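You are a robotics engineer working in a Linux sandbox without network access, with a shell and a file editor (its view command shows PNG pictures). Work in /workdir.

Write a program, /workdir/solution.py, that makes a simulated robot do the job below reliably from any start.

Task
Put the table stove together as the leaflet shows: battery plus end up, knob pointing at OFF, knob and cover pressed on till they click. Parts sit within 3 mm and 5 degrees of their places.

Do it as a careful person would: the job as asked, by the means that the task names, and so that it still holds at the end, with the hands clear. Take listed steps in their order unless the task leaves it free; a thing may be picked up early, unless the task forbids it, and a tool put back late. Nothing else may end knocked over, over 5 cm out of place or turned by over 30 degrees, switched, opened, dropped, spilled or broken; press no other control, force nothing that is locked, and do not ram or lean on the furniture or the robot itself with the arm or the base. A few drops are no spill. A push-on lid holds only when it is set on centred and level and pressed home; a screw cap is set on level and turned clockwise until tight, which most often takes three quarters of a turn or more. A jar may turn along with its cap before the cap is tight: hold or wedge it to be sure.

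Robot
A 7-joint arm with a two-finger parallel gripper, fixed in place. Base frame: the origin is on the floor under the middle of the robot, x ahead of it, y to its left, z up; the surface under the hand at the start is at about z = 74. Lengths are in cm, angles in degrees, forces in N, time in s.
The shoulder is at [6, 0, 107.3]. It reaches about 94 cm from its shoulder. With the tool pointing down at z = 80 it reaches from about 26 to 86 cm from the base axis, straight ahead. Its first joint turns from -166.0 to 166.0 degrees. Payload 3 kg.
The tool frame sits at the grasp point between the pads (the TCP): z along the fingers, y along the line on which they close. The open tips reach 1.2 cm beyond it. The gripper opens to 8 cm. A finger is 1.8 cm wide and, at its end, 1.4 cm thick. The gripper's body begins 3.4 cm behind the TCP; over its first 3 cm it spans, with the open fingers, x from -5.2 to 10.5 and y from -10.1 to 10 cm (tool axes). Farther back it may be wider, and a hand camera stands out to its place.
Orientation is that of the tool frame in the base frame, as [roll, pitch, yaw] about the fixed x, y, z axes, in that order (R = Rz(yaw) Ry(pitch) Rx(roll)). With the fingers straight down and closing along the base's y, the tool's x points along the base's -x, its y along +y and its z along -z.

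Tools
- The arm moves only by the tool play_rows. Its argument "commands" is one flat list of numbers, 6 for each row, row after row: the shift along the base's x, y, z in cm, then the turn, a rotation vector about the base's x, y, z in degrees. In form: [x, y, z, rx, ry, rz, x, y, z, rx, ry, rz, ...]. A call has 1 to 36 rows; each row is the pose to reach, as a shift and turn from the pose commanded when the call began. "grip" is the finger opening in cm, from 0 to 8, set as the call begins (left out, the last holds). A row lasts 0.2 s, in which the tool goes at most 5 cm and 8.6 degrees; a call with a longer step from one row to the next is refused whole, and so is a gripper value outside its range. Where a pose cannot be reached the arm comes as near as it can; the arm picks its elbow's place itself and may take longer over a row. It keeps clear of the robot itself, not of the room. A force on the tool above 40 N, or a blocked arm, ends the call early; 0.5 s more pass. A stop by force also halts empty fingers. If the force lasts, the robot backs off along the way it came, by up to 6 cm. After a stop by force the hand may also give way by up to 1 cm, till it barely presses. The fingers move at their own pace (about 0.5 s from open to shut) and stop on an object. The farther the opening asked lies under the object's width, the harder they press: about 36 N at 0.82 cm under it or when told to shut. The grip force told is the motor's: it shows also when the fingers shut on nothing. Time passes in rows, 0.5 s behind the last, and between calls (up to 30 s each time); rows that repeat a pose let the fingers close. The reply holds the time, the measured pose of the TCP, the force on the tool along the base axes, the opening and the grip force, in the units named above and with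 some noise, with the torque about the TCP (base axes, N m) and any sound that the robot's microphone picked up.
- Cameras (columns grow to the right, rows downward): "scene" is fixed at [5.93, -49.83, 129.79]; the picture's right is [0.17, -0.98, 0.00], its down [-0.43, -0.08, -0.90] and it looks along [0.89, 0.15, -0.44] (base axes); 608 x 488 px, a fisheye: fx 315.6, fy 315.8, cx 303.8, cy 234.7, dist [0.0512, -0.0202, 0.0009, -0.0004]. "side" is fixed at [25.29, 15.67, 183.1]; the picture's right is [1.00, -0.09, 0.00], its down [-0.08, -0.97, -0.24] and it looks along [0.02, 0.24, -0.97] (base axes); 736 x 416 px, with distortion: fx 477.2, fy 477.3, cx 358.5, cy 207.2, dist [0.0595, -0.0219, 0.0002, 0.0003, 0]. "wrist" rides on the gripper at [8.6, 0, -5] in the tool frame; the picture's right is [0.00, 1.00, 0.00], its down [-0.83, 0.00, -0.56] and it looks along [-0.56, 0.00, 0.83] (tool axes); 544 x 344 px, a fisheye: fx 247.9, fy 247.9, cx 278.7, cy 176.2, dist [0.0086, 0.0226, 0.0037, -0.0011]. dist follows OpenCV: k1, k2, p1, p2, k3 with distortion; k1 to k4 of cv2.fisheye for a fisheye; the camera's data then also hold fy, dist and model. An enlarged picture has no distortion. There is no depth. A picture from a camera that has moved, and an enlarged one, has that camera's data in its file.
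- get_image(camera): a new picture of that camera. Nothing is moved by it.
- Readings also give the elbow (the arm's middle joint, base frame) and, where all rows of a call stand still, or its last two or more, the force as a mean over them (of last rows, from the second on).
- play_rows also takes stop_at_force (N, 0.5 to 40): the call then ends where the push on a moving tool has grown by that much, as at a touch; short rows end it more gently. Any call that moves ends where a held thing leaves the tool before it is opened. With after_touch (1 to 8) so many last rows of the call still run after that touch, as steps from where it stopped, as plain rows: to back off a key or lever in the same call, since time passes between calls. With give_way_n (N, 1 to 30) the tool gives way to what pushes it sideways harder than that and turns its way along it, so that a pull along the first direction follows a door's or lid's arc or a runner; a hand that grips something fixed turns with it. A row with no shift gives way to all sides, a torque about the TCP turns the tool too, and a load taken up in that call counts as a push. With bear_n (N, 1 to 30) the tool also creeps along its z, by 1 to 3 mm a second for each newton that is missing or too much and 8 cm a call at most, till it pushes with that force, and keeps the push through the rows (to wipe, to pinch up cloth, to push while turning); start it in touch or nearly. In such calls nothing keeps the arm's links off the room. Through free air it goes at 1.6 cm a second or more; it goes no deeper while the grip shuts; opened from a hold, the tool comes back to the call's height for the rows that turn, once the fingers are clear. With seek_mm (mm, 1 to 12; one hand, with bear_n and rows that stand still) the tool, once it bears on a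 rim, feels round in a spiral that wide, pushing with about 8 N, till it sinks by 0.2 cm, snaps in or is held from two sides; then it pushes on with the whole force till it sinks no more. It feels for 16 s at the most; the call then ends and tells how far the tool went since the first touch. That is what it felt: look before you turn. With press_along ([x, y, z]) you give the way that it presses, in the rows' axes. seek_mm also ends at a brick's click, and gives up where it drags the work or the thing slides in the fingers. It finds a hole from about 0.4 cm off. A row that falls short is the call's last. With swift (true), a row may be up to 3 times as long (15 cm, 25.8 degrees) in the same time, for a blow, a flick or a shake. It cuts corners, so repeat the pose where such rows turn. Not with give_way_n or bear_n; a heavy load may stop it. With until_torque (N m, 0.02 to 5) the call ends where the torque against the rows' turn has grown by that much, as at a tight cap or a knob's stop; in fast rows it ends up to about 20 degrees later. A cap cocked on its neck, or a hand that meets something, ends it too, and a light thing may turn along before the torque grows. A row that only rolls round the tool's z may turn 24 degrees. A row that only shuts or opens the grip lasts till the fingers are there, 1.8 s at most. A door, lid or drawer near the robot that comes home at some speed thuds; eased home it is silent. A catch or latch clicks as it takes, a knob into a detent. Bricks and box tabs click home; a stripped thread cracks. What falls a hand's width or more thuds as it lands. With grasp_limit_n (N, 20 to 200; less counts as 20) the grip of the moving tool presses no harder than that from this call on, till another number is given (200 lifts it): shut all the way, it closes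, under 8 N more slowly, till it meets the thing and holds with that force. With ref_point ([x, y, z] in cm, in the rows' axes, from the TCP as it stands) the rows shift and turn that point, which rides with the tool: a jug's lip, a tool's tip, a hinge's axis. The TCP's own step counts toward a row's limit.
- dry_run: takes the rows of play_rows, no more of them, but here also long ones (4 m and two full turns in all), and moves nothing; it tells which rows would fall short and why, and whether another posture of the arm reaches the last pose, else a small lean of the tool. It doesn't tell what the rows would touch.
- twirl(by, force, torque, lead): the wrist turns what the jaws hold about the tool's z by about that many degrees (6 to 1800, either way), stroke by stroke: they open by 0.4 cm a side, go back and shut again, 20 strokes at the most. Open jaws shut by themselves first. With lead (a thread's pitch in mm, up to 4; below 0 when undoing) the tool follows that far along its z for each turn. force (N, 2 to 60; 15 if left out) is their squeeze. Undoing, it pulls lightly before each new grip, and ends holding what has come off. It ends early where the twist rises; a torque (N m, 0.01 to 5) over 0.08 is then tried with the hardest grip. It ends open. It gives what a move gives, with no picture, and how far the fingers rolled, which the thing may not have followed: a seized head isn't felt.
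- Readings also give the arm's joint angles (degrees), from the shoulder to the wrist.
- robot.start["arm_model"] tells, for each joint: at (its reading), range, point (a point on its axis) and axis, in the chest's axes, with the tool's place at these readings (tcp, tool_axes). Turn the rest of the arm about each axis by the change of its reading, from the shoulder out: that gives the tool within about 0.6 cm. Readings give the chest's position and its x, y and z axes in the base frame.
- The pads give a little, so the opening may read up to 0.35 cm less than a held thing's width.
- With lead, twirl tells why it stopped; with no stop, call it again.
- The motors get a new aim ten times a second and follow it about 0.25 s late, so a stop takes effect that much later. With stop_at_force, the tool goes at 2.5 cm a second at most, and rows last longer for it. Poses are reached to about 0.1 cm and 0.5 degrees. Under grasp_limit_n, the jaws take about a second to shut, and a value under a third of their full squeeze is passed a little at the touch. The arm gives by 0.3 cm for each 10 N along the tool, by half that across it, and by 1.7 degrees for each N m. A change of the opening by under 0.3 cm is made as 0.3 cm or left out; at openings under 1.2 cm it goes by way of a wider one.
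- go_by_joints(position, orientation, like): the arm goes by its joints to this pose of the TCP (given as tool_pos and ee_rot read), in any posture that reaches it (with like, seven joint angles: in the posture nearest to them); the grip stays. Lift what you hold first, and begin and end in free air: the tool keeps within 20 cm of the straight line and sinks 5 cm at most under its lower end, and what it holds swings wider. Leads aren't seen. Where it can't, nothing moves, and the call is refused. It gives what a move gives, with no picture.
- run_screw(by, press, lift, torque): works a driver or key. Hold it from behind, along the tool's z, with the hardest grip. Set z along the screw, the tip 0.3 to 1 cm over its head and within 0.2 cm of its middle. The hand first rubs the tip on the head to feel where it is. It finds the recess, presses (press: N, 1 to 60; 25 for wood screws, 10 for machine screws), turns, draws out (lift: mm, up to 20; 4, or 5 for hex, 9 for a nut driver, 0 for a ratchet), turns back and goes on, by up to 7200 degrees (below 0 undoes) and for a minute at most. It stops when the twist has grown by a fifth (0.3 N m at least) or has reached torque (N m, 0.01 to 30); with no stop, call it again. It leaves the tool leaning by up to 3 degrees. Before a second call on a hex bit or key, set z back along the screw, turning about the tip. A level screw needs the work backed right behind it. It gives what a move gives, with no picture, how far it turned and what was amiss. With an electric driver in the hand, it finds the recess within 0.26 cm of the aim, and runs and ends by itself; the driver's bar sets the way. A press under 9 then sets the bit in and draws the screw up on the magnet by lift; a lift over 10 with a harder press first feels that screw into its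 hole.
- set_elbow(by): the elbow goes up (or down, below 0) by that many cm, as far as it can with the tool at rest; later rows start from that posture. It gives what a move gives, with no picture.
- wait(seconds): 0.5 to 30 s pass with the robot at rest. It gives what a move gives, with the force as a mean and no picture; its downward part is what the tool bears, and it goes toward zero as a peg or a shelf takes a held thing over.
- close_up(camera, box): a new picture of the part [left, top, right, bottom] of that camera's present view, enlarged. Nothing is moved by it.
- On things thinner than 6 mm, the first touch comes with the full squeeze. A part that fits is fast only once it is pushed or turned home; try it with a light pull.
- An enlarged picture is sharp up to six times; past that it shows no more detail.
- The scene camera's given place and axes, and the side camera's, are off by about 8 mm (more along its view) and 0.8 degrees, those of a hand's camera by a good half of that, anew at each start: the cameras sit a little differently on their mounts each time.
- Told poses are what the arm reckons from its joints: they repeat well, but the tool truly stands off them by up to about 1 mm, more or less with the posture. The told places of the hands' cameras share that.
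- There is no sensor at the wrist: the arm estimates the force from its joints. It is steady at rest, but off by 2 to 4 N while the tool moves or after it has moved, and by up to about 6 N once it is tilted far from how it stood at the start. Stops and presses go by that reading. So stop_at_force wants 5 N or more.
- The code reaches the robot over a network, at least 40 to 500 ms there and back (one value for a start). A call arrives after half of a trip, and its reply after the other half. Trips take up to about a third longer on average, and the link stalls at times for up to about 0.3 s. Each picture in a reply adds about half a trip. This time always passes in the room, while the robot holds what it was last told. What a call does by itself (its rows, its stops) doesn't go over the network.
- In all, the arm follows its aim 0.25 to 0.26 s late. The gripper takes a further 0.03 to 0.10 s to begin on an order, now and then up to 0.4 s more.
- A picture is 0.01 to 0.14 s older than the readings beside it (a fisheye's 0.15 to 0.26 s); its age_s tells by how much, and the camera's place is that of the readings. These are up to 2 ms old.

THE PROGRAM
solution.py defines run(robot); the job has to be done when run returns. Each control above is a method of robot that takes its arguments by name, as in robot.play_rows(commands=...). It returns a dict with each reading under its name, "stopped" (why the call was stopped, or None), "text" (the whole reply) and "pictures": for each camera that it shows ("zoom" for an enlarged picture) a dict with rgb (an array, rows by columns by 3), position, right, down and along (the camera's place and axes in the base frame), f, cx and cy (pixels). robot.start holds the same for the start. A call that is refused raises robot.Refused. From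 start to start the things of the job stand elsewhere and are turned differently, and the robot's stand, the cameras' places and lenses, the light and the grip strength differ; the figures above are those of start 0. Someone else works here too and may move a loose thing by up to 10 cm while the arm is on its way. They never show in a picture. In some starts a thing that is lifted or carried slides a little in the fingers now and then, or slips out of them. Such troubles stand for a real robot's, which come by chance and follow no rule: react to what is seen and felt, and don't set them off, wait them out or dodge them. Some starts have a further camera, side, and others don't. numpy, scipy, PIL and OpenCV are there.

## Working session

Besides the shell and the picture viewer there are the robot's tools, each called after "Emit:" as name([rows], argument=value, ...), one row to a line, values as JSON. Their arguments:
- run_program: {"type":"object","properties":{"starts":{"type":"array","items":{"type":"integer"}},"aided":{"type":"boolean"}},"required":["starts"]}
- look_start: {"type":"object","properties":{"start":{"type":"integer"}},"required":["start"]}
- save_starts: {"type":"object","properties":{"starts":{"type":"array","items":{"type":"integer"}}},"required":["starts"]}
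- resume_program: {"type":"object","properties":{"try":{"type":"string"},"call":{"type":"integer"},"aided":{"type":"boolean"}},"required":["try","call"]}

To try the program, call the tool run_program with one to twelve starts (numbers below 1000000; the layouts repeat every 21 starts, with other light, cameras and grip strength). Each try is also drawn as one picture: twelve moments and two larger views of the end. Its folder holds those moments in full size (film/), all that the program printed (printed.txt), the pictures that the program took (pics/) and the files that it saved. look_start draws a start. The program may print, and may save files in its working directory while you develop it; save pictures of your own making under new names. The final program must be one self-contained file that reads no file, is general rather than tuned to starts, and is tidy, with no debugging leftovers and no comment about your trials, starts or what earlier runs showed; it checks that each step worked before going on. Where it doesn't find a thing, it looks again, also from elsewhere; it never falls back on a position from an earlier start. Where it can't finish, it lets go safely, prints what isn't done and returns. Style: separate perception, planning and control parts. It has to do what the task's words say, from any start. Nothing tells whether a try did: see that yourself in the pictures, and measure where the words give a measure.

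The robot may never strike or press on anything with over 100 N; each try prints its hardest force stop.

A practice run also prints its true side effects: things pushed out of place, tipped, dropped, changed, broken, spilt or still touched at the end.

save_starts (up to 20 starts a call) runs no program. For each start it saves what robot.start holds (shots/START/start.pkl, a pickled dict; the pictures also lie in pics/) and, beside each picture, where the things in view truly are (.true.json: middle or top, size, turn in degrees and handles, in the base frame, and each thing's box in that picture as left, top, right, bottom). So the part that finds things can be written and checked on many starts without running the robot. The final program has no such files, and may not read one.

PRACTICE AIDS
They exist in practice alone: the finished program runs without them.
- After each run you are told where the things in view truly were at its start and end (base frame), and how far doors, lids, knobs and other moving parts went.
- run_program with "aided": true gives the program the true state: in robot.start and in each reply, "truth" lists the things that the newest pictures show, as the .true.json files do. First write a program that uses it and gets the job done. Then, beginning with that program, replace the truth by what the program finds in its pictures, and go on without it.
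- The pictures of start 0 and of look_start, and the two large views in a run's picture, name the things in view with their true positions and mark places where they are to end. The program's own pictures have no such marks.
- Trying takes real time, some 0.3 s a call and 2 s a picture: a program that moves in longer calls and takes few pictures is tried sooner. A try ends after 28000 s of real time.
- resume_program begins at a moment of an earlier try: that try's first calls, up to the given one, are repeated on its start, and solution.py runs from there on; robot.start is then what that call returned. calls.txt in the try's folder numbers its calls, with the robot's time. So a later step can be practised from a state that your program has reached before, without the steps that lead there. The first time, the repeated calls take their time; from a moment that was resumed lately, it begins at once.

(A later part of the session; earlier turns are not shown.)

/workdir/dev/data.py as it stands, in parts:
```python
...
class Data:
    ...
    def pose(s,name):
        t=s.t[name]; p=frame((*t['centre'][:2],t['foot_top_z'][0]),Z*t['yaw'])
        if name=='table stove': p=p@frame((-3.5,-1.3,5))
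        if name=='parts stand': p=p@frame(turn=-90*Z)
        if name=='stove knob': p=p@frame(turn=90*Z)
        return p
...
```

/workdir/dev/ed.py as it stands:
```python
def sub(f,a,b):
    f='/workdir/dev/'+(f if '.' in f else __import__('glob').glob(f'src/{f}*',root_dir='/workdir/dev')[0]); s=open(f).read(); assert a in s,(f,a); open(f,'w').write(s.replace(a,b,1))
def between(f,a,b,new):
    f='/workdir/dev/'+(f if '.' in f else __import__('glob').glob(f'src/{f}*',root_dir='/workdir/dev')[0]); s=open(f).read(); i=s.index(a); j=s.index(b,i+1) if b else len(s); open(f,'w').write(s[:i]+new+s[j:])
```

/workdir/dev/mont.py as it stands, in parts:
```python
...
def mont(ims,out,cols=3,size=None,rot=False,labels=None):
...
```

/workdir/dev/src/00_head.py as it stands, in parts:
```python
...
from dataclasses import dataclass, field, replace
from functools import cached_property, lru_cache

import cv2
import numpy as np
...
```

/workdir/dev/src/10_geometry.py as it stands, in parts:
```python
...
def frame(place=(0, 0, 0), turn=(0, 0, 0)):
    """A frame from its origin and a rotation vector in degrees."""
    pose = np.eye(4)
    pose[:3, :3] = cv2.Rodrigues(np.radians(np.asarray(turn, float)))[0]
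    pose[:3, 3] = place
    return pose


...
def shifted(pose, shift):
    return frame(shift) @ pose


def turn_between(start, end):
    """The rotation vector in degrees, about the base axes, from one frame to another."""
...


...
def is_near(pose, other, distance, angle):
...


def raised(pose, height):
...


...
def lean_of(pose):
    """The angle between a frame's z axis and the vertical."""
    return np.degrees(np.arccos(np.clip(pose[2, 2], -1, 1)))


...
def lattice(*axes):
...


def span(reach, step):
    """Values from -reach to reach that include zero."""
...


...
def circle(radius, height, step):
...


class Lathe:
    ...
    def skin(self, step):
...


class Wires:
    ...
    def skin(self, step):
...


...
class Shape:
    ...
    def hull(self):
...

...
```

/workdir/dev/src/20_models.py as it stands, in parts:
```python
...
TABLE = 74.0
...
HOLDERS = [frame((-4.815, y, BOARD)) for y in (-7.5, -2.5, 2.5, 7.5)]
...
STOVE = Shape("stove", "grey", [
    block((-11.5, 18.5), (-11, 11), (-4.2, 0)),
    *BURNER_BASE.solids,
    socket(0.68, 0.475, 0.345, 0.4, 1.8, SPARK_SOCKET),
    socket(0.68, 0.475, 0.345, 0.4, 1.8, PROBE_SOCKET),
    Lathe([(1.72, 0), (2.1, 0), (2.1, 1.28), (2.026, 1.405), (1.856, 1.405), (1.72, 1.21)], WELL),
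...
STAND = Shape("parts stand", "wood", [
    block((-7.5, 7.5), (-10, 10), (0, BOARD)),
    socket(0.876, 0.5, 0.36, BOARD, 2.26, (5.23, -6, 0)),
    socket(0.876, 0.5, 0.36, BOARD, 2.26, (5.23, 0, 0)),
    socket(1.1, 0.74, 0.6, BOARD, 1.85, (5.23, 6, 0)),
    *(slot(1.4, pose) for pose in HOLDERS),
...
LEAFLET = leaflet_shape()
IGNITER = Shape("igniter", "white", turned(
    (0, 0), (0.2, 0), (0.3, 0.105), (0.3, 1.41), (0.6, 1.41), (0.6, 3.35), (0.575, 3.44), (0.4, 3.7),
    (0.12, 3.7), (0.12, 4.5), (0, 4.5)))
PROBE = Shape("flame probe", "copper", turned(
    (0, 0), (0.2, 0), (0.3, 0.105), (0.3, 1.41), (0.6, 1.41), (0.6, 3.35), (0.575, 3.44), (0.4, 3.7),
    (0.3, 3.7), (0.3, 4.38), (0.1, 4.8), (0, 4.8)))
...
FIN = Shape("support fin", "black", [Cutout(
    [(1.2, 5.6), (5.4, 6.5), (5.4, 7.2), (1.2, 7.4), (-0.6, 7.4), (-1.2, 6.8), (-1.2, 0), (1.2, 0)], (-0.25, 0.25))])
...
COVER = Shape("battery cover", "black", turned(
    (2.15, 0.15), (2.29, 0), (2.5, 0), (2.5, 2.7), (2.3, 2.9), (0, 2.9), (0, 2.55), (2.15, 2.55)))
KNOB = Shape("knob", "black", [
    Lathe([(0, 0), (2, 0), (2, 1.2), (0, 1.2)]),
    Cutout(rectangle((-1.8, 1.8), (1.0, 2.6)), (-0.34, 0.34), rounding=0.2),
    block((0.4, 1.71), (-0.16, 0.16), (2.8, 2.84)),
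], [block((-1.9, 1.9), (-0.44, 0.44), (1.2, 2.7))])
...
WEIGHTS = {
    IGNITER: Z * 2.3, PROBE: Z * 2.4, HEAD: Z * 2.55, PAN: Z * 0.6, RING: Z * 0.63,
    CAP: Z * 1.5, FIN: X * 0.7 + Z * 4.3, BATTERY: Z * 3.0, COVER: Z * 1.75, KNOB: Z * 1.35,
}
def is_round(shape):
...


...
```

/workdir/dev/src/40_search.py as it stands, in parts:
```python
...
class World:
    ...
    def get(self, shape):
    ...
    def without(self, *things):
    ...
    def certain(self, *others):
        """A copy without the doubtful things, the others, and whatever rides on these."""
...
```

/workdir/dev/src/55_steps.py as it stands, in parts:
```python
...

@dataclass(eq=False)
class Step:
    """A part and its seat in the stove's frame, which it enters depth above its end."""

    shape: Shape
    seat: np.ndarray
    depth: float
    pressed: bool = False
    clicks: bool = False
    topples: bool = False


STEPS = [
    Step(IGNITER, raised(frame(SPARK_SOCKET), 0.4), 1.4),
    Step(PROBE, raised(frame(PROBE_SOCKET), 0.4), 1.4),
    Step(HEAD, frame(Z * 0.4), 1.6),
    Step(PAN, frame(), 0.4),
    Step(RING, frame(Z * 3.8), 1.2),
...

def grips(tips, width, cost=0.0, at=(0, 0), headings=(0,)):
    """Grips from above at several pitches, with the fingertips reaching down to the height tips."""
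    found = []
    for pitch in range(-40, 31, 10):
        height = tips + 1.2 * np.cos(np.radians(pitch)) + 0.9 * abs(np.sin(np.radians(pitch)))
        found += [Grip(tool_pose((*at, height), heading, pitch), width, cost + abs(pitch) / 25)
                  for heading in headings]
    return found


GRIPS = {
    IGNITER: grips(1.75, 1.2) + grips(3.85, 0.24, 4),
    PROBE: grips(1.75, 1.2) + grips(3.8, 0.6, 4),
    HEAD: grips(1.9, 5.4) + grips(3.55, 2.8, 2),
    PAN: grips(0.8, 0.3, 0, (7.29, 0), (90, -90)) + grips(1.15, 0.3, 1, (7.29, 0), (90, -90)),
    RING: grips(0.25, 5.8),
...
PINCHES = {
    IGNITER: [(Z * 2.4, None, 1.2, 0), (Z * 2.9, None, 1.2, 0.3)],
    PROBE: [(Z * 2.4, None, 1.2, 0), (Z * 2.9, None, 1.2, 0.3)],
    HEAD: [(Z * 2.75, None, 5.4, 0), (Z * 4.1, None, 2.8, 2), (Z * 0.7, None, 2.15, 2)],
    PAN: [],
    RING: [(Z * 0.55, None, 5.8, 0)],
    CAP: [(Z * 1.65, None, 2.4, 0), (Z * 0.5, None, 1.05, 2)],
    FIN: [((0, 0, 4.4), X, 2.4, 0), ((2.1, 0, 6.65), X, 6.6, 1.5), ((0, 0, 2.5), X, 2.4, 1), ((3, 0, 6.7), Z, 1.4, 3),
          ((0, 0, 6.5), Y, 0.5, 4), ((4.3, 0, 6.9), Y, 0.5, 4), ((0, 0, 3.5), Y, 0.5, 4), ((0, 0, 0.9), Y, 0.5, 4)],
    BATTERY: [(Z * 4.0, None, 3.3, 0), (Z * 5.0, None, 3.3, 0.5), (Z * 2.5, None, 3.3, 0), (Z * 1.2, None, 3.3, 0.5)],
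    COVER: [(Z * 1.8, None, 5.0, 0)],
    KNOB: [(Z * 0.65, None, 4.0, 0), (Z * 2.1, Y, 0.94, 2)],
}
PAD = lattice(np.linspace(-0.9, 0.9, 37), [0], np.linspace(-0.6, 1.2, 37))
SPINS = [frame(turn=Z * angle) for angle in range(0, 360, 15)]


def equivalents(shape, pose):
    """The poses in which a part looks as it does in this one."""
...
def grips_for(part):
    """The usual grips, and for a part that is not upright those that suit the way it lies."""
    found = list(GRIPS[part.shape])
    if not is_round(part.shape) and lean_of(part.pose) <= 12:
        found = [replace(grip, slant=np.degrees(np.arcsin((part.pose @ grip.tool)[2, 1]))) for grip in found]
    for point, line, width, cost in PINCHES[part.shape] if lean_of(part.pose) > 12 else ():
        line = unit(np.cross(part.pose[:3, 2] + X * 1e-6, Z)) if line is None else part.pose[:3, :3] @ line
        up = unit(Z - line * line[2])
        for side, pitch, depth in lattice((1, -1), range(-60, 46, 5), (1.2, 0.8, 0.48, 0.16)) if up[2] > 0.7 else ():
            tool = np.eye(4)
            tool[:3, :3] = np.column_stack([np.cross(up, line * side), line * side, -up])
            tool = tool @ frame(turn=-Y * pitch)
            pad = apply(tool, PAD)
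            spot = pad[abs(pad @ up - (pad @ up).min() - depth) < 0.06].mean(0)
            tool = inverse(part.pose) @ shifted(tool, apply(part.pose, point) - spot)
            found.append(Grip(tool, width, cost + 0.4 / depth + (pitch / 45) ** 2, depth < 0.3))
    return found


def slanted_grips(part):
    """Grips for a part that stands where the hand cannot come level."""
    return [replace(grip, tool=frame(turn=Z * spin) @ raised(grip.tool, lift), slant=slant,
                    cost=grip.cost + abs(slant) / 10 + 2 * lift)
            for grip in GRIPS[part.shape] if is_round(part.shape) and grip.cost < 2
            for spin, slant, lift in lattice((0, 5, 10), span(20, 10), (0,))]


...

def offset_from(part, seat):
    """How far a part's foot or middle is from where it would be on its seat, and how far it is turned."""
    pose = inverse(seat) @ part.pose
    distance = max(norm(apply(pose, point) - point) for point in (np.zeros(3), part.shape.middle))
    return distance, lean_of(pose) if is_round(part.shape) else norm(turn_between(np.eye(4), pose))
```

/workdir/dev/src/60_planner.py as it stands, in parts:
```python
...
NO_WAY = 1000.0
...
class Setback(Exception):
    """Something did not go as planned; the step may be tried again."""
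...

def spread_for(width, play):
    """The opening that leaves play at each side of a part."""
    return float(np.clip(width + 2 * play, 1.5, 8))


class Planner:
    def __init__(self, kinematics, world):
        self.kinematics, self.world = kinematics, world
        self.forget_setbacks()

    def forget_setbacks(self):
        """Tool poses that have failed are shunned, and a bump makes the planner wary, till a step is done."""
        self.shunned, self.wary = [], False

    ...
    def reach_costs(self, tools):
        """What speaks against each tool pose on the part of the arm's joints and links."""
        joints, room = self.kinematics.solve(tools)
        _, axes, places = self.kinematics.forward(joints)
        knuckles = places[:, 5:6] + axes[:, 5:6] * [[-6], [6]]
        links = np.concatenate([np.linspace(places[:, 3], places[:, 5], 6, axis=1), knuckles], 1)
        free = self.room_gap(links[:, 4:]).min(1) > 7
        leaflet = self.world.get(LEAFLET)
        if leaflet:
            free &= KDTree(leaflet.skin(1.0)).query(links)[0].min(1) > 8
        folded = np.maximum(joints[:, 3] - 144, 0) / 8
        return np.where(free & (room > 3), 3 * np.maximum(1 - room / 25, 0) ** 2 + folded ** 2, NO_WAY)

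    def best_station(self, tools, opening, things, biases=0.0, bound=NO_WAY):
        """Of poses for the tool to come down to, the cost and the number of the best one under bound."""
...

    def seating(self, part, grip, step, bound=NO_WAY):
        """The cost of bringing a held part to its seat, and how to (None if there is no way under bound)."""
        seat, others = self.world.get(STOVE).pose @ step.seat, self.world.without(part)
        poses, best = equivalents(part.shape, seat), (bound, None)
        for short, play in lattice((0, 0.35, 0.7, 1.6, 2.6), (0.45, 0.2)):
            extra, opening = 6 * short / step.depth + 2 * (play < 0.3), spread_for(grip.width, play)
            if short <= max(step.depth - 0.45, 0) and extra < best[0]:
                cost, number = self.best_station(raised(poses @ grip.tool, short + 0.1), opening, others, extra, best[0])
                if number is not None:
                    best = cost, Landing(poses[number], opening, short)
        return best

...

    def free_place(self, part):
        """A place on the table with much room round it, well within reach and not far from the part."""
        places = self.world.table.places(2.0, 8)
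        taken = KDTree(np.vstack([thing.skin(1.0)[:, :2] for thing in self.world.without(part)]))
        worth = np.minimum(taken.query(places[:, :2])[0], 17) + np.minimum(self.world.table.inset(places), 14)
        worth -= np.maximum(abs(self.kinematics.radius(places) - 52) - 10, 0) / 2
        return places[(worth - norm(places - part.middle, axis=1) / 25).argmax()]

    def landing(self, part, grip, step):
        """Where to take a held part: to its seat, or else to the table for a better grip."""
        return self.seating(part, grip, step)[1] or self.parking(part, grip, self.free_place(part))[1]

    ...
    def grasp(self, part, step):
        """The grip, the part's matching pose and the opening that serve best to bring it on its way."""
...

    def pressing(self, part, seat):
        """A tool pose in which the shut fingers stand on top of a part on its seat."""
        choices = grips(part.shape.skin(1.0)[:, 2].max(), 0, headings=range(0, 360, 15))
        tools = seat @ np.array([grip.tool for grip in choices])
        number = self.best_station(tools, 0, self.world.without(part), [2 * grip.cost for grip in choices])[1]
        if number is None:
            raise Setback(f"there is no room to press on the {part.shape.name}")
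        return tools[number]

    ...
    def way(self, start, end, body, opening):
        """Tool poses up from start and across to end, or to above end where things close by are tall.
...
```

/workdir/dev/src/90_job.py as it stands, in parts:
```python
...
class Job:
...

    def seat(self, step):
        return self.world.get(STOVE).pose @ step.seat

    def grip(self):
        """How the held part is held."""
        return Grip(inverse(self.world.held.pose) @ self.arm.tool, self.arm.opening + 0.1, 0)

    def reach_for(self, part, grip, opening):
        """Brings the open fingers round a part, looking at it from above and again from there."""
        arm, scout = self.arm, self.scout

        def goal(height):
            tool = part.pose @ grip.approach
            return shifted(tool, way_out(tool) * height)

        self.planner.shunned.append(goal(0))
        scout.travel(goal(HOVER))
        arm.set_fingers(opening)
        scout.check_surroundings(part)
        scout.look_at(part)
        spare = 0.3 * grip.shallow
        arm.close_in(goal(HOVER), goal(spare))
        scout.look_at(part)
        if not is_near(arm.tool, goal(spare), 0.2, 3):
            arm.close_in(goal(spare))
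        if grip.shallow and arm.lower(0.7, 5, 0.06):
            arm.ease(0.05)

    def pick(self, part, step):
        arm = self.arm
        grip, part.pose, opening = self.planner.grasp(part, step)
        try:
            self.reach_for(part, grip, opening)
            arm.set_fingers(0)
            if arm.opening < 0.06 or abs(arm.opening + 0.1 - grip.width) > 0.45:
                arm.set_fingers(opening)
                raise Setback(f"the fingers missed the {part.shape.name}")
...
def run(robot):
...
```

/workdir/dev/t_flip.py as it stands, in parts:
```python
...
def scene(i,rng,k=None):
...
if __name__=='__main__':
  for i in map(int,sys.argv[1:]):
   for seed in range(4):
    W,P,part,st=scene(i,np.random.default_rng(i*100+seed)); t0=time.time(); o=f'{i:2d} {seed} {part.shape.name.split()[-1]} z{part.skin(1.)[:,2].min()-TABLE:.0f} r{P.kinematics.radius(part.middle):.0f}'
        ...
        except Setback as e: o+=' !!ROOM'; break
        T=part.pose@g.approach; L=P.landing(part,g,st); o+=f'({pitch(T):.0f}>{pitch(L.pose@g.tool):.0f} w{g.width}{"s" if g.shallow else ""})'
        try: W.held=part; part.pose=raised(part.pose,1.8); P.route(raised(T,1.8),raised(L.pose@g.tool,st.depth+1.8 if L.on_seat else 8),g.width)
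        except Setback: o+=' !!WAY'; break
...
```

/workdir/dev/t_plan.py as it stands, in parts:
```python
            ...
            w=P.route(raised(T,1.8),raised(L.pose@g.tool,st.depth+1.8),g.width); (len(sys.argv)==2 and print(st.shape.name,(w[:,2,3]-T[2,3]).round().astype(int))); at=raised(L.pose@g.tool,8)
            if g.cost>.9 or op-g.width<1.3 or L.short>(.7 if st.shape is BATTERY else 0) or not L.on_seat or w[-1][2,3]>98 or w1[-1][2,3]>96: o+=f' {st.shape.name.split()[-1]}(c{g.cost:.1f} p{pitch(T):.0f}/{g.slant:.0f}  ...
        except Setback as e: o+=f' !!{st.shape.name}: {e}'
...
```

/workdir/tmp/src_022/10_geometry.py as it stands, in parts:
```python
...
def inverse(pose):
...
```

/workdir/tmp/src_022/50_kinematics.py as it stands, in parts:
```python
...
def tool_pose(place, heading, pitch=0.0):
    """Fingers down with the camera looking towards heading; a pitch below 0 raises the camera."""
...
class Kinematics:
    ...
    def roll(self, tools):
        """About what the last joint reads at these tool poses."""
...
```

```bash
cat /tmp/bash_jobs.1000/f61f6241279b/rc 2>/dev/null; sort -n /tmp/o1 /tmp/o2
```

```text
 0 0 cover z0 r42 180(15>-60 w5.0) 90(25>-65 w5.0) ok 14s
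 0 1 fin z0 r60 90 !!ROOM 3s
 0 2 cover z0 r42 0(20>20 w5.0) ok 1s
 0 3 battery z0 r69 90(-35>55 w3.3) ok1.6 25s
 1 0 battery z0 r66 180(35>-51 w3.3) 90(15>-75 w3.3) ok1.6 76s
 1 1 ring z0 r75 180(-15>-15 w5.8) 180(-0>0 w5.8) 180(0>-0 w5.8) 180(-0>0 w5.8) 180(-0>0 w5.8) !!LOOP 29s
 1 2 fin z0 r79 90 !!ROOM 3s
 1 3 fin z0 r83 90(-25>-27 w6.6s) 90(25>-65 w2.4s) ok 6s
 2 0 igniter z5 r40 90(-45>45 w1.2) ok 18s
 2 1 ring z0 r46 180(-15>-15 w5.8) 180(0>-0 w5.8) 180(-0>-0 w5.8) 180(0>0 w5.8) 180(-0>-0 w5.8) !!LOOP 25s
 2 2 head z0 r47 50(-0>-50 w5.4) ok 20s
 2 3 ring z0 r47 180(-15>-15 w5.8) 180(0>-0 w5.8) 180(-0>0 w5.8) 180(0>0 w5.8) 180(-0>-0 w5.8) !!LOOP 26s
 3 0 igniter z0 r52 90 !!ROOM 4s
 3 1 head z0 r50 180(-50>30 w5.4) 90(30>-60 w5.4) ok 64s
 3 2 battery z0 r58 180(40>-48 w3.3) 90(15>-75 w3.3) ok1.6 75s
 3 3 cap z0 r64 59(-4>54 w2.4s) ok0.7 7s
 4 0 battery z0 r55 90(-15>-15 w3.3) 90(20>-70 w3.3) ok1.6 47s
 4 1 fin z5 r51 90(30>-60 w2.4s) ok 18s
 4 2 fin z1 r57 90(-5>-3 w2.4s) 90(5>3 w2.4s) 90(5>3 w2.4s) 90(5>3 w2.4s) 90(5>3 w2.4s) !!LOOP 40s
 4 3 fin z5 r50 90(-45>-42 w2.4s) 90(-5>-3 w2.4s) 90(-5>-3 w2.4s) 90(-5>-3 w2.4s) 90(-5>-3 w2.4s) !!LOOP 40s
 5 0 fin z5 r61 90(25>24 w2.4s) 90(-35>55 w6.6s) ok0.7 22s
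 5 1 cover z0 r60 180(25>-51 w5.0) 90(25>-65 w5.0) ok 13s
 5 2 head z0 r50 50(-20>30 w5.4) ok 15s
 5 3 ring z0 r68 180(0>-0 w5.8) 180(-0>0 w5.8) 180(0>-0 w5.8) 180(-0>-0 w5.8) 180(-0>-0 w5.8) !!LOOP 25s
 6 0 ring z0 r54 90(-50>40 w5.8) ok 11s
 6 1 ring z0 r56 180(-15>-15 w5.8) 180(-0>-0 w5.8) 180(0>-0 w5.8) 180(-0>0 w5.8) 180(0>0 w5.8) !!LOOP 35s
 6 2 head z0 r60 90(-55>35 w5.4) ok 26s
 6 3 igniter z5 r53 90(-35>55 w1.2) ok 19s
 7 0 head z0 r41 90(-5>-45 w5.4) 50(15>-35 w5.4) ok 37s
 7 1 igniter z0 r56 90(-50>40 w1.2) ok 10s
 7 2 probe z0 r45 90(-5>0 w1.2) 90(25>-65 w1.2) ok 19s
 7 3 knob z0 r39 0(-10>-10 w4.0) ok0.35 6s
 8 0 igniter z0 r62 90 !!ROOM 4s
 8 1 fin z0 r61 90(-35>55 w2.4s) ok 4s
 8 2 cap z5 r39 159(26>-42 w1.05) 90(25>-65 w2.4) ok0.7 66s
 8 3 cover z0 r42 180(20>-57 w5.0) 90(25>-65 w5.0) ok 13s
 9 0 fin z1 r56 90(-5>-3 w2.4s) 90(-5>-3 w2.4s) 90(-5>-3 w2.4s) 90(-5>-3 w2.4s) 90(-5>-3 w2.4s) !!LOOP 37s
 9 1 fin z5 r44 90(10>6 w1.4s) 90(5>3 w2.4s) 90(5>3 w2.4s) 90(5>3 w2.4s) 90(5>3 w2.4s) !!LOOP 45s
 9 2 fin z0 r46 90(-15>-12 w1.4s) 90(5>3 w2.4s) 90(5>3 w2.4s) 90(5>3 w2.4s) 90(5>3 w2.4s) !!LOOP 30s
 9 3 battery z0 r57 90(-35>55 w3.3) ok1.6 33s
10 0 head z0 r45 140(-0>-66 w5.4) 50(-50>-0 w5.4) ok 32s
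10 1 cover z0 r51 180(25>-51 w5.0) 90(25>-65 w5.0) ok 14s
10 2 fin z5 r48 90(10>9 w2.4s) 90(-5>-3 w2.4s) 90(-5>-3 w2.4s) 90(-5>-3 w2.4s) 90(-5>-3 w2.4s) !!LOOP 42s
10 3 ring z0 r46 180(-15>-15 w5.8) 180(0>-0 w5.8) 180(-0>-0 w5.8) 180(-0>-0 w5.8) 180(0>0 w5.8) !!LOOP 27s
11 0 fin z5 r57 90(10>12 w1.4s) 90(-5>-3 w2.4s) 90(-5>-3 w2.4s) 90(-5>-3 w2.4s) 90(-5>-3 w2.4s) !!LOOP 42s
11 1 head z5 r58 140(20>-54 w5.4) 50(-50>-0 w5.4) ok 58s
11 2 cap z1 r61 159(31>-60 w1.05s) 90(25>-65 w2.4) ok0.7 68s
11 3 fin z5 r54 90(40>-50 w2.4s) ok 17s
12 0 fin z0 r68 90(-40>50 w6.6s) ok0.35 4s
12 1 cover z5 r49 0(30>30 w5.0) ok 2s
12 2 fin z0 r46 90(25>24 w6.6s) 90(-5>-3 w2.4s) 90(-5>-3 w2.4s) 90(-5>-3 w2.4s) 90(-5>-3 w2.4s) !!LOOP 28s
12 3 knob z0 r44 180(-5>-51 w4.0) 122(25>-48 w4.0) 0(-10>-10 w4.0) ok 17s
13 0 fin z0 r75 90(-10>-12 w2.4s) 90(25>-65 w2.4s) ok 7s
13 1 probe z5 r63 90(-15>-15 w1.2s) 90(25>-65 w1.2) ok 27s
13 2 fin z0 r74 90 !!ROOM 3s
13 3 fin z0 r73 90 !!ROOM 3s
14 0 probe z0 r51 90(20>-70 w1.2) ok 7s
14 1 cover z0 r59 90(25>-65 w5.0s) ok 8s
14 2 head z0 r60 90(-45>45 w5.4s) ok0.35 28s
14 3 cover z0 r56 0(10>10 w5.0) ok 1s
15 0 probe z5 r52 90 !!ROOM 23s
15 1 knob z0 r38 0(20>20 w4.0) ok 5s
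15 2 probe z5 r48 90(-35>55 w1.2) ok 19s
16 0 cap z0 r55 90(20>-70 w2.4) ok0.7 11s
16 1 ring z0 r53 0(-0>-0 w5.8) ok 1s
16 2 cap z0 r52 90(-15>-45 w2.4s) 58(18>-40 w2.4) ok 21s
16 3 cover z0 r70 90(25>-65 w5.0) ok 3s
18 0 cover z0 r45 90(20>-70 w5.0) ok 8s
18 1 cover z0 r34 90(-15>-57 w5.0s) 0(0>-0 w5.0) ok 7s
18 2 head z0 r55 50(4>-45 w5.4) ok 19s
18 3 knob z5 r58 0(-20>-20 w4.0) ok 6s
20 0 head z0 r52 140(10>-57 w5.4) 50(-50>-0 w5.4) ok 38s
20 1 igniter z5 r40 90(-35>55 w1.2) ok 19s
20 2 cover z0 r44 180(25>-51 w5.0) 90(15>-75 w5.0) ok 12s
```

```bash
kill -- -$(cat /tmp/bash_jobs.1000/f61f6241279b/pid) 2>/dev/null; cd /workdir/dev && cat > t2.py <<'E'
from t_flip import *
def top(W,part,R=26,s=7):
    im=np.full((2*R*s,2*R*s,3),255,np.uint8); c=part.middle
    for t in [W.table.rim]+W.things:
        sk=t.skin(.45 if t.shape not in (LEAFLET,W.table.rim.shape) else 2.); sk=sk[np.argsort(sk[:,2])]
        for p in sk:
            h=p[2]-TABLE; col=(0,0,255) if t is part else (220,220,220) if h<=0.01 else (0,200,200) if h<2 else (0,180,0) if h<4.6 else (200,130,0) if h<5.1 else (120,0,120)
            cv2.circle(im,(int((p[0]-c[0]+R)*s),int((c[1]-p[1]+R)*s)),1,col,-1)
    return im
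if __name__=='__main__':
  L=[]; N=[]
  for a in sys.argv[1:]:
    i,seed=map(int,a.split(',')); W,P,part,st=scene(i,np.random.default_rng(i*100+seed)); L.append(top(W,part)); N.append(a)
  mont(L,'/workdir/tmp/m.png',4,labels=N)
E
python t2.py 0,1 1,2 3,0 8,0 13,2 13,3 15,0
```

```text
(no output)
```

View /workdir/tmp/m.png

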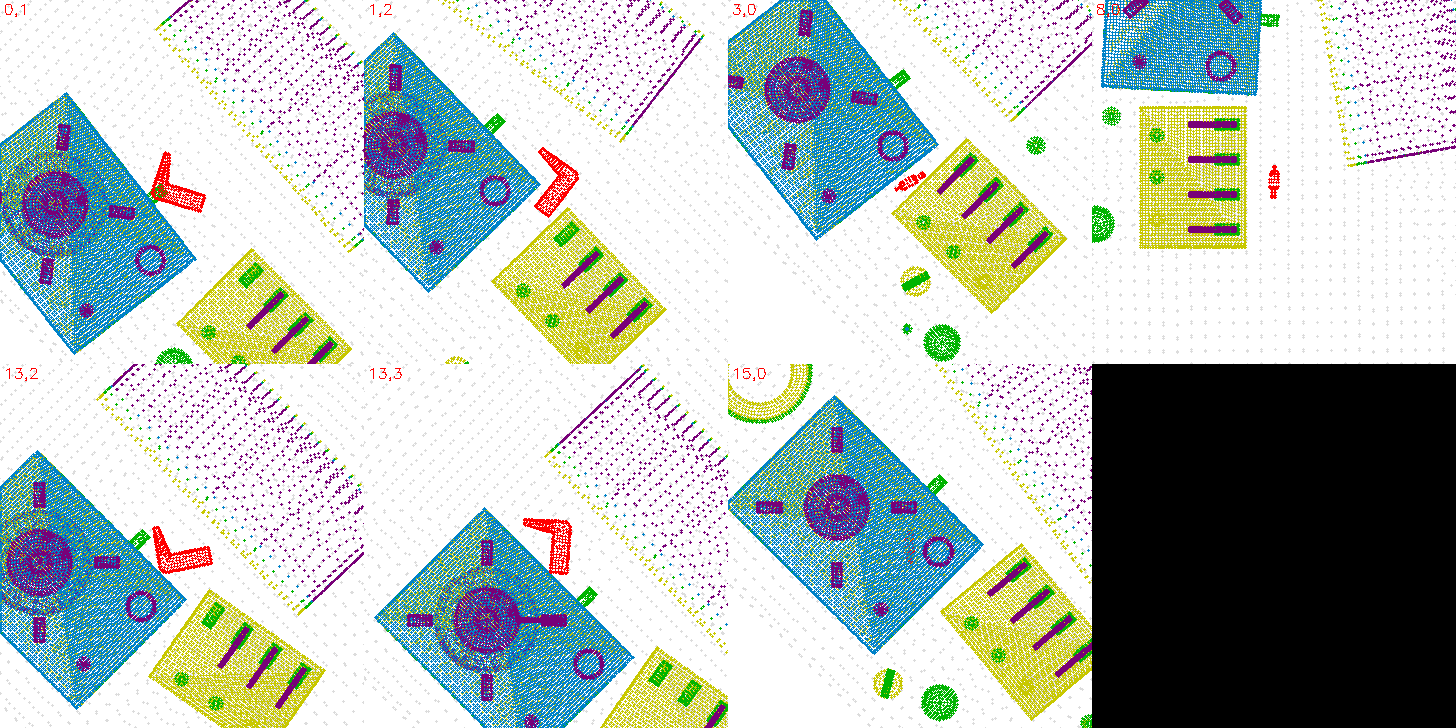

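```bash
cd /workdir/dev && cat > t.py <<'E'
from t_flip import *
import cProfile,pstats
W,P,part,st=scene(1,np.random.default_rng(100))
cProfile.run('P.grasp(part,st)','/tmp/prof'); pstats.Stats('/tmp/prof').sort_stats('cumtime').print_stats(16)
E
OMP_NUM_THREADS=1 python t.py | cut -c1-140 | tail -22
```

```text
   Ordered by: cumulative time
   List reduced from 261 to 16 due to restriction <16>

   ncalls  tottime  percall  cumtime  percall filename:lineno(function)
        1    0.000    0.000   66.592   66.592 {built-in method builtins.exec}
        1    0.000    0.000   66.592   66.592 <string>:1(<module>)
        1    0.019    0.019   66.592   66.592 /workdir/dev/src/60_planner.py:159(grasp)
     6470    0.614    0.000   57.385    0.009 /workdir/dev/src/60_planner.py:84(best_station)
        1    0.015    0.015   50.904   50.904 /workdir/dev/src/60_planner.py:145(takings)
    19102   12.035    0.001   29.194    0.002 /workdir/dev/src/60_planner.py:54(hand_gaps)
     1182    0.071    0.000   20.016    0.017 /workdir/dev/src/60_planner.py:71(reach_costs)
      394    0.575    0.001   13.815    0.035 /workdir/dev/src/60_planner.py:118(parking)
     1182    1.656    0.001   10.207    0.009 /workdir/dev/src/50_kinematics.py:55(solve)
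   805214    7.270    0.000    7.389    0.000 /workdir/dev/src/10_geometry.py:16(apply)
   601977    6.994    0.000    6.994    0.000 {method 'reduce' of 'numpy.ufunc' objects}
    20094    3.673    0.000    5.438    0.000 /workdir/dev/src/50_kinematics.py:42(forward)
   682990    1.281    0.000    5.166    0.000 /workdir/dev/src/10_geometry.py:8(frame)
     6470    0.135    0.000    4.922    0.001 /workdir/dev/src/60_planner.py:49(room_gaps)
```

```bash
cd /workdir/dev && cat > t.py <<'E'
from ed import *
between('55','@dataclass(eq=False)\nclass Step','STEPS = [','''@dataclass(eq=False)
class Step:
    """A part and its seat in the frame of a base; it enters the seat depth above its end."""

    shape: Shape
    seat: np.ndarray
    depth: float
    pressed: bool = False
    clicks: bool = False
    topples: bool = False
    base: Shape = STOVE


''')
between('55','''

@dataclass(eq=False)
class Grip''','def grips(','''
# All seats that a part can stand on, for instance to be gripped anew.
SEATS = STEPS + [Step(FIN, pose, 1.4, base=STAND) for pose in HOLDERS]
SEATS += [replace(step, seat=step.seat @ frame(turn=Z * 180)) for step in SEATS if step.shape is FIN]


def spread_for(width, play):
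    """The opening that leaves play at each side of a part."""
    return float(np.clip(width + 2 * play, 1.5, 8))


@dataclass(eq=False)
class Grip:
    """The tool's pose in the frame of a part, the part's width there, and what speaks against it.

    A hand that comes askew, by a motion given in its own frame, turns the part as it closes.
    """

    tool: np.ndarray
    width: float
    cost: float
    shallow: bool = False
    skew: np.ndarray = field(default_factory=frame)

    @property
    def approach(self):
        return self.tool @ self.skew

    def opening(self, play):
        return spread_for(self.width, play + norm(turn_between(self.tool, self.approach)) / 45)


''')
between('60','def spread_for(','class Planner','')
sub('55','''        found = [replace(grip, slant=np.degrees(np.arcsin((part.pose @ grip.tool)[2, 1]))) for grip in found]''',
'''        slants = np.degrees([np.arcsin((part.pose @ grip.tool)[2, 1]) for grip in found])
        found = [replace(grip, skew=frame(turn=X * slant)) for grip, slant in zip(found, slants)]''')
between('55','def slanted_grips(','def offset_from(','''def askew_grips(part):
    """Grips for a tight place: at a slant for a part that stands, with a twist for one that lies."""
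    if lean_of(part.pose) <= 12:
        return [replace(grip, tool=frame(turn=Z * spin) @ grip.tool, skew=frame(turn=X * slant),
                        cost=grip.cost + abs(slant) / 10)
                for grip in GRIPS[part.shape] if is_round(part.shape) and grip.cost < 2
                for spin, slant in lattice((0, 5, 10), span(20, 10))]
    found = []
    for grip in grips_for(part):
        up = (part.pose @ grip.tool)[2, :3]
        found += [replace(grip, skew=frame(Z, up * twist) @ frame(-Z), cost=grip.cost + abs(twist) / 8)
                  for twist in (-36, -24, -12, 12, 24, 36) if grip.width < 3.5 and up[2] < -0.85]
    return found


def tumbles(shape, poses):
    """How a part tumbles when it is let go on the table in each of a full circle of poses, a degree apart.

    Returns for each the lean at which it is likely to come to rest, and how far its weight sinks.
    """
    heights = (poses[:, 2, :3] @ (WEIGHTS[shape] - shape.hull).T).max(1)
    rests = heights <= np.minimum(np.roll(heights, 1), np.roll(heights, -1))
    around = (np.arange(360)[:, None] + np.arange(-180, 180)) % 360
    level = heights[around[:, 178:183]].max(1, keepdims=True)
    valleys = np.cumsum(heights[around] > level, axis=1)
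    reached = rests[around] & (valleys == valleys[:, 180:181])
    leans = (lean_of(poses)[around] * reached).max(1)
    return leans[around[:, 176:185]].mean(1), heights - np.where(reached, heights[around], level).min(1)


''')
sub('10','''np.clip(pose[2, 2], -1, 1)''','''np.clip(pose[..., 2, 2], -1, 1)''')
sub('55','''    IGNITER: [(Z * 2.4, None, 1.2, 0), (Z * 2.9, None, 1.2, 0.3)],
    PROBE: [(Z * 2.4, None, 1.2, 0), (Z * 2.9, None, 1.2, 0.3)],''','''    IGNITER: [(Z * 2.4, None, 1.2, 0), (Z * 2.9, None, 1.2, 0.3), (Z * 2.25, Z, 4.5, 4)],
    PROBE: [(Z * 2.4, None, 1.2, 0), (Z * 2.9, None, 1.2, 0.3), (Z * 2.4, Z, 4.8, 4)],''')
sub('55','''(Z * 0.7, None, 2.15, 2)],''','''(Z * 0.7, None, 2.15, 2), (Z * 2.3, Z, 4.6, 4)],''')
sub('55','''RING: [(Z * 0.55, None, 5.8, 0)],''','''RING: [(Z * 0.55, None, 5.8, 0), (Z * 0.65, Z, 1.3, 4)],''') if 0 else None
sub('55','''(Z * 0.5, None, 1.05, 2)],''','''(Z * 0.5, None, 1.05, 2), (Z * 1.18, Z, 2.35, 4)],''')
sub('55','''((3, 0, 6.7), Z, 1.4, 3),
          ((0, 0, 6.5), Y, 0.5, 4),''','''((0, 0, 0.9), X, 2.4, 2),
          ((3, 0, 6.7), Z, 1.4, 3), ((4.5, 0, 6.8), Z, 1.05, 4), ((0.3, 0, 3.7), Z, 7.4, 3),
          ((0, 0, 6.5), Y, 0.5, 4),''')
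sub('55','''(Z * 1.2, None, 3.3, 0.5)],
    COVER: [(Z * 1.8, None, 5.0, 0)],
    KNOB: [(Z * 0.65, None, 4.0, 0), (Z * 2.1, Y, 0.94, 2)],''','''(Z * 1.2, None, 3.3, 0.5),
              (Z * 3.07, Z, 6.15, 4)],
    COVER: [(Z * 1.8, None, 5.0, 0)],
    KNOB: [(Z * 0.65, None, 4.0, 0), (Z * 1.8, X, 4.0, 0.5), (Z * 2.1, Y, 0.94, 2)],''')
between('60','@dataclass\nclass Landing','class Planner','''@dataclass
class Landing:
    """The pose that a held part is to take, on a step's seat or on the table.

    The fingers open to opening when the part is short of that pose.
    """

    pose: np.ndarray
    opening: float
    short: float = 0.0
    step: Step = None


''')
sub('60','free &= KDTree(leaflet.skin(1.0)).query(links)[0].min(1) > 8','free &= KDTree(leaflet.skin(2.0)).query(links, distance_upper_bound=9)[0].min(1) > 8')
between('60','    def seating(','    def free_place(','''    def seat(self, step):
        return self.world.get(step.base).pose @ step.seat

    def free_seats(self, part):
        """The seats for a part on which no other part of its kind stands."""
        twins = [other for other in self.world.certain(part).things if other.shape is part.shape]
        return [step for step in SEATS if step.shape is part.shape
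                and not any(is_near(twin.pose, self.seat(step), 1, 181) for twin in twins)]

    def seating(self, part, grip, steps, bound=NO_WAY):
        """The cost of bringing a held part to one of some seats, and how to (None if there is no way under bound)."""
        others, best = self.world.without(part), (bound, None)
        for step, short, play in product(steps, (0, 0.35, 0.7, 1.6, 2.6), (0.45, 0.2)):
            extra, opening = 6 * short / step.depth + 2 * (play < 0.3), spread_for(grip.width, play)
            if short <= max(step.depth - 0.45, 0) and extra < best[0]:
                poses = equivalents(part.shape, self.seat(step))
                tools = raised(poses @ grip.tool, short + 0.1)
                cost, number = self.best_station(tools, opening, others, extra, best[0])
                if number is not None:
                    best = cost, Landing(poses[number], opening, short, step)
        return best

    def parking(self, part, grip, place, bound=NO_WAY):
        """Like seating, for setting a part down at a place on the table, so that it ends as upright as may be."""
        held, tools = inverse(grip.tool), PITCHED.copy()
        poses = tools @ held
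        leans, falls = tumbles(part.shape, poses)
        tools[:, :2, 3] -= (poses @ (*part.shape.middle, 1))[:, :2]
        tools[:, 2, 3] -= (poses[:, 2, :3] @ part.shape.hull.T).min(1) + poses[:, 2, 3]
        some, opening = slice(100, 235, 3), spread_for(grip.width, 0.9)
        tools = np.concatenate([shifted(spin @ tools[some], place) for spin in SPINS[::2]])
        biases = np.tile((leans / 6 + 3 * falls)[some], len(SPINS[::2]))
        cost, number = self.best_station(raised(tools, 0.1), opening, self.world.without(part), biases, bound)
        return cost, None if number is None else Landing(tools[number] @ held, opening)

''')
between('60','    def landing(self','    def pressing(','''    def destinations(self, part, step):
        """Where a part may go, best first: to its own seat, or for a better grip to another one or to the table."""
        return (self.seating, [step]), (self.seating, self.free_seats(part)), (self.parking, self.free_place(part))

    def landing(self, part, grip, step):
        """Where to take a held part."""
        return next(filter(None, (plan(part, grip, goal)[1] for plan, goal in self.destinations(part, step))), None)

    def takings(self, part, choices):
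        """For each of the grips that there is room for: its cost, itself, the part's matching pose, the opening."""
        poses, options = equivalents(part.shape, part.pose), []
        for grip in choices:
            best, tools = (NO_WAY,), poses @ grip.approach
            for play, extra in ((0.9, 0), (0.4, 1), (0.2, 3)):
                cost, number = self.best_station(tools, grip.opening(play), self.world.things, extra + grip.cost, best[0])
                if number is not None:
                    best = cost, grip, poses[number], grip.opening(play)
            if best[0] < NO_WAY:
                options.append(best)
        return sorted(options, key=lambda option: option[0])

    def grasp(self, part, step):
        """The grip, the part's matching pose and the opening that serve best to bring it on its way."""
        options = self.takings(part, grips_for(part)) or self.takings(part, askew_grips(part))
        for plan, goal in self.destinations(part, step):
            best = NO_WAY, None
            for cost, *option in options:
                if cost < best[0]:
                    more, landing = plan(part, option[0], goal, best[0] - cost)
                    best = (cost + more, option) if landing else best
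            if best[1]:
                return best[1]
        raise Setback(f"there is no room to take the {part.shape.name}")

''')
sub('55','''SPINS = [frame(turn=Z * angle) for angle in range(0, 360, 15)]
''','''SPINS = [frame(turn=Z * angle) for angle in range(0, 360, 15)]
PITCHED = np.array([tool_pose((0, 0, 0), 0, pitch) for pitch in range(-180, 180)])
''')
sub('00','from functools import cached_property, lru_cache\n','from functools import cached_property, lru_cache\nfrom itertools import product\n')
for f in ('t_plan.py','t_flip.py'):
    s=open(f).read().replace('L.on_seat','L.step').replace('/{g.slant:.0f}','/{norm(turn_between(g.tool,g.approach)):.0f}'); open(f,'w').write(s)
sub('t_flip.py','''        if L.step: o+=f' ok{L.short or ""}'; break
''','''        if L.step is st: o+=f' ok{L.short or ""}'; break
        if L.step: part.pose=L.pose; o+=f' {L.step.base.name}{L.short or ""}'; continue
''')
sub('t_flip.py','''{"s" if g.shallow else ""})''','''{"s" if g.shallow else ""}{round(norm(turn_between(g.tool,g.approach))) or ""})''')
E
python t.py; cat > t3.py <<'E'
import sys,re
src=open('t_flip.py').read().replace("for i in map(int,sys.argv[1:]):\n   for seed in range(4):","for a in sys.argv[1:]:\n   for i,seed in [map(int,a.split(','))]:")
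exec(src)
E
export OMP_NUM_THREADS=1; timeout 560 python t3.py 0,1 1,2 3,0 8,0 1,1 4,2 9,1 12,3 > /tmp/o1 2>&1 & timeout 560 python t3.py 13,2 13,3 15,0 2,1 4,3 9,0 10,2 11,0 12,2 >/tmp/o2 2>&1; wait; cat /tmp/o1 /tmp/o2
```

```text
 0 1 fin z0 r60 90(-35>-32 w1.05s) 90(15>-75 w6.6s) ok 12s
 1 2 fin z0 r79 90(5>4 w7.4s) 90(25>-65 w2.4s) stove 0(-0>-0 w6.6) ok 12s
 3 0 igniter z0 r52 90 !!ROOM 28s
 8 0 igniter z0 r62 90(-30>1 w4.5s) 90(-45>45 w1.2) ok 17s
 1 1 ring z0 r75 180(-50>37 w5.8) 90(5>-53 w5.8) 0(-0>-0 w5.8) ok 17s
 4 2 fin z1 r57 90(25>-65 w2.4s) parts stand 0(-10>-10 w6.6) ok 28s
 9 1 fin z5 r44 90(10>7 w1.4s) 90(20>-70 w6.6s) parts stand 0(-0>-0 w6.6) ok 53s
12 3 knob z0 r44 180(-5>-50 w4.0) 122(25>-50 w4.0) 0(-10>-10 w4.0) ok 18s
13 2 fin z0 r74 90(-10>-8 w2.4s24) 90(25>-65 w2.4s) stove 0(-0>-0 w6.6) ok 32s
13 3 fin z0 r73 90(-15>-17 w2.4s36) 90(25>-65 w2.4s) stove 0(-0>-0 w6.6) ok 33s
15 0 probe z5 r52 90(0>1 w4.8) 90(-40>50 w1.2s) ok 52s
 2 1 ring z0 r46 180(25>-62 w5.8) 90(35>-55 w5.8) ok 15s
 4 3 fin z5 r50 90(-45>-44 w2.4s) 90(20>-70 w6.6s) parts stand 0(-0>-0 w6.6) ok 50s
 9 0 fin z1 r56 90(-5>-2 w2.4s) 90(15>-75 w6.6s) stove 0(-0>-0 w6.6) ok 35s
10 2 fin z5 r48 90(20>-70 w6.6s) parts stand 0(-0>-0 w6.6) ok 42s
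11 0 fin z5 r57 90(25>-65 w2.4s) stove 0(-0>-0 w6.6) ok 41s
12 2 fin z0 r46 90(25>-65 w6.6s) parts stand 0(-0>-0 w6.6) ok 9s
```

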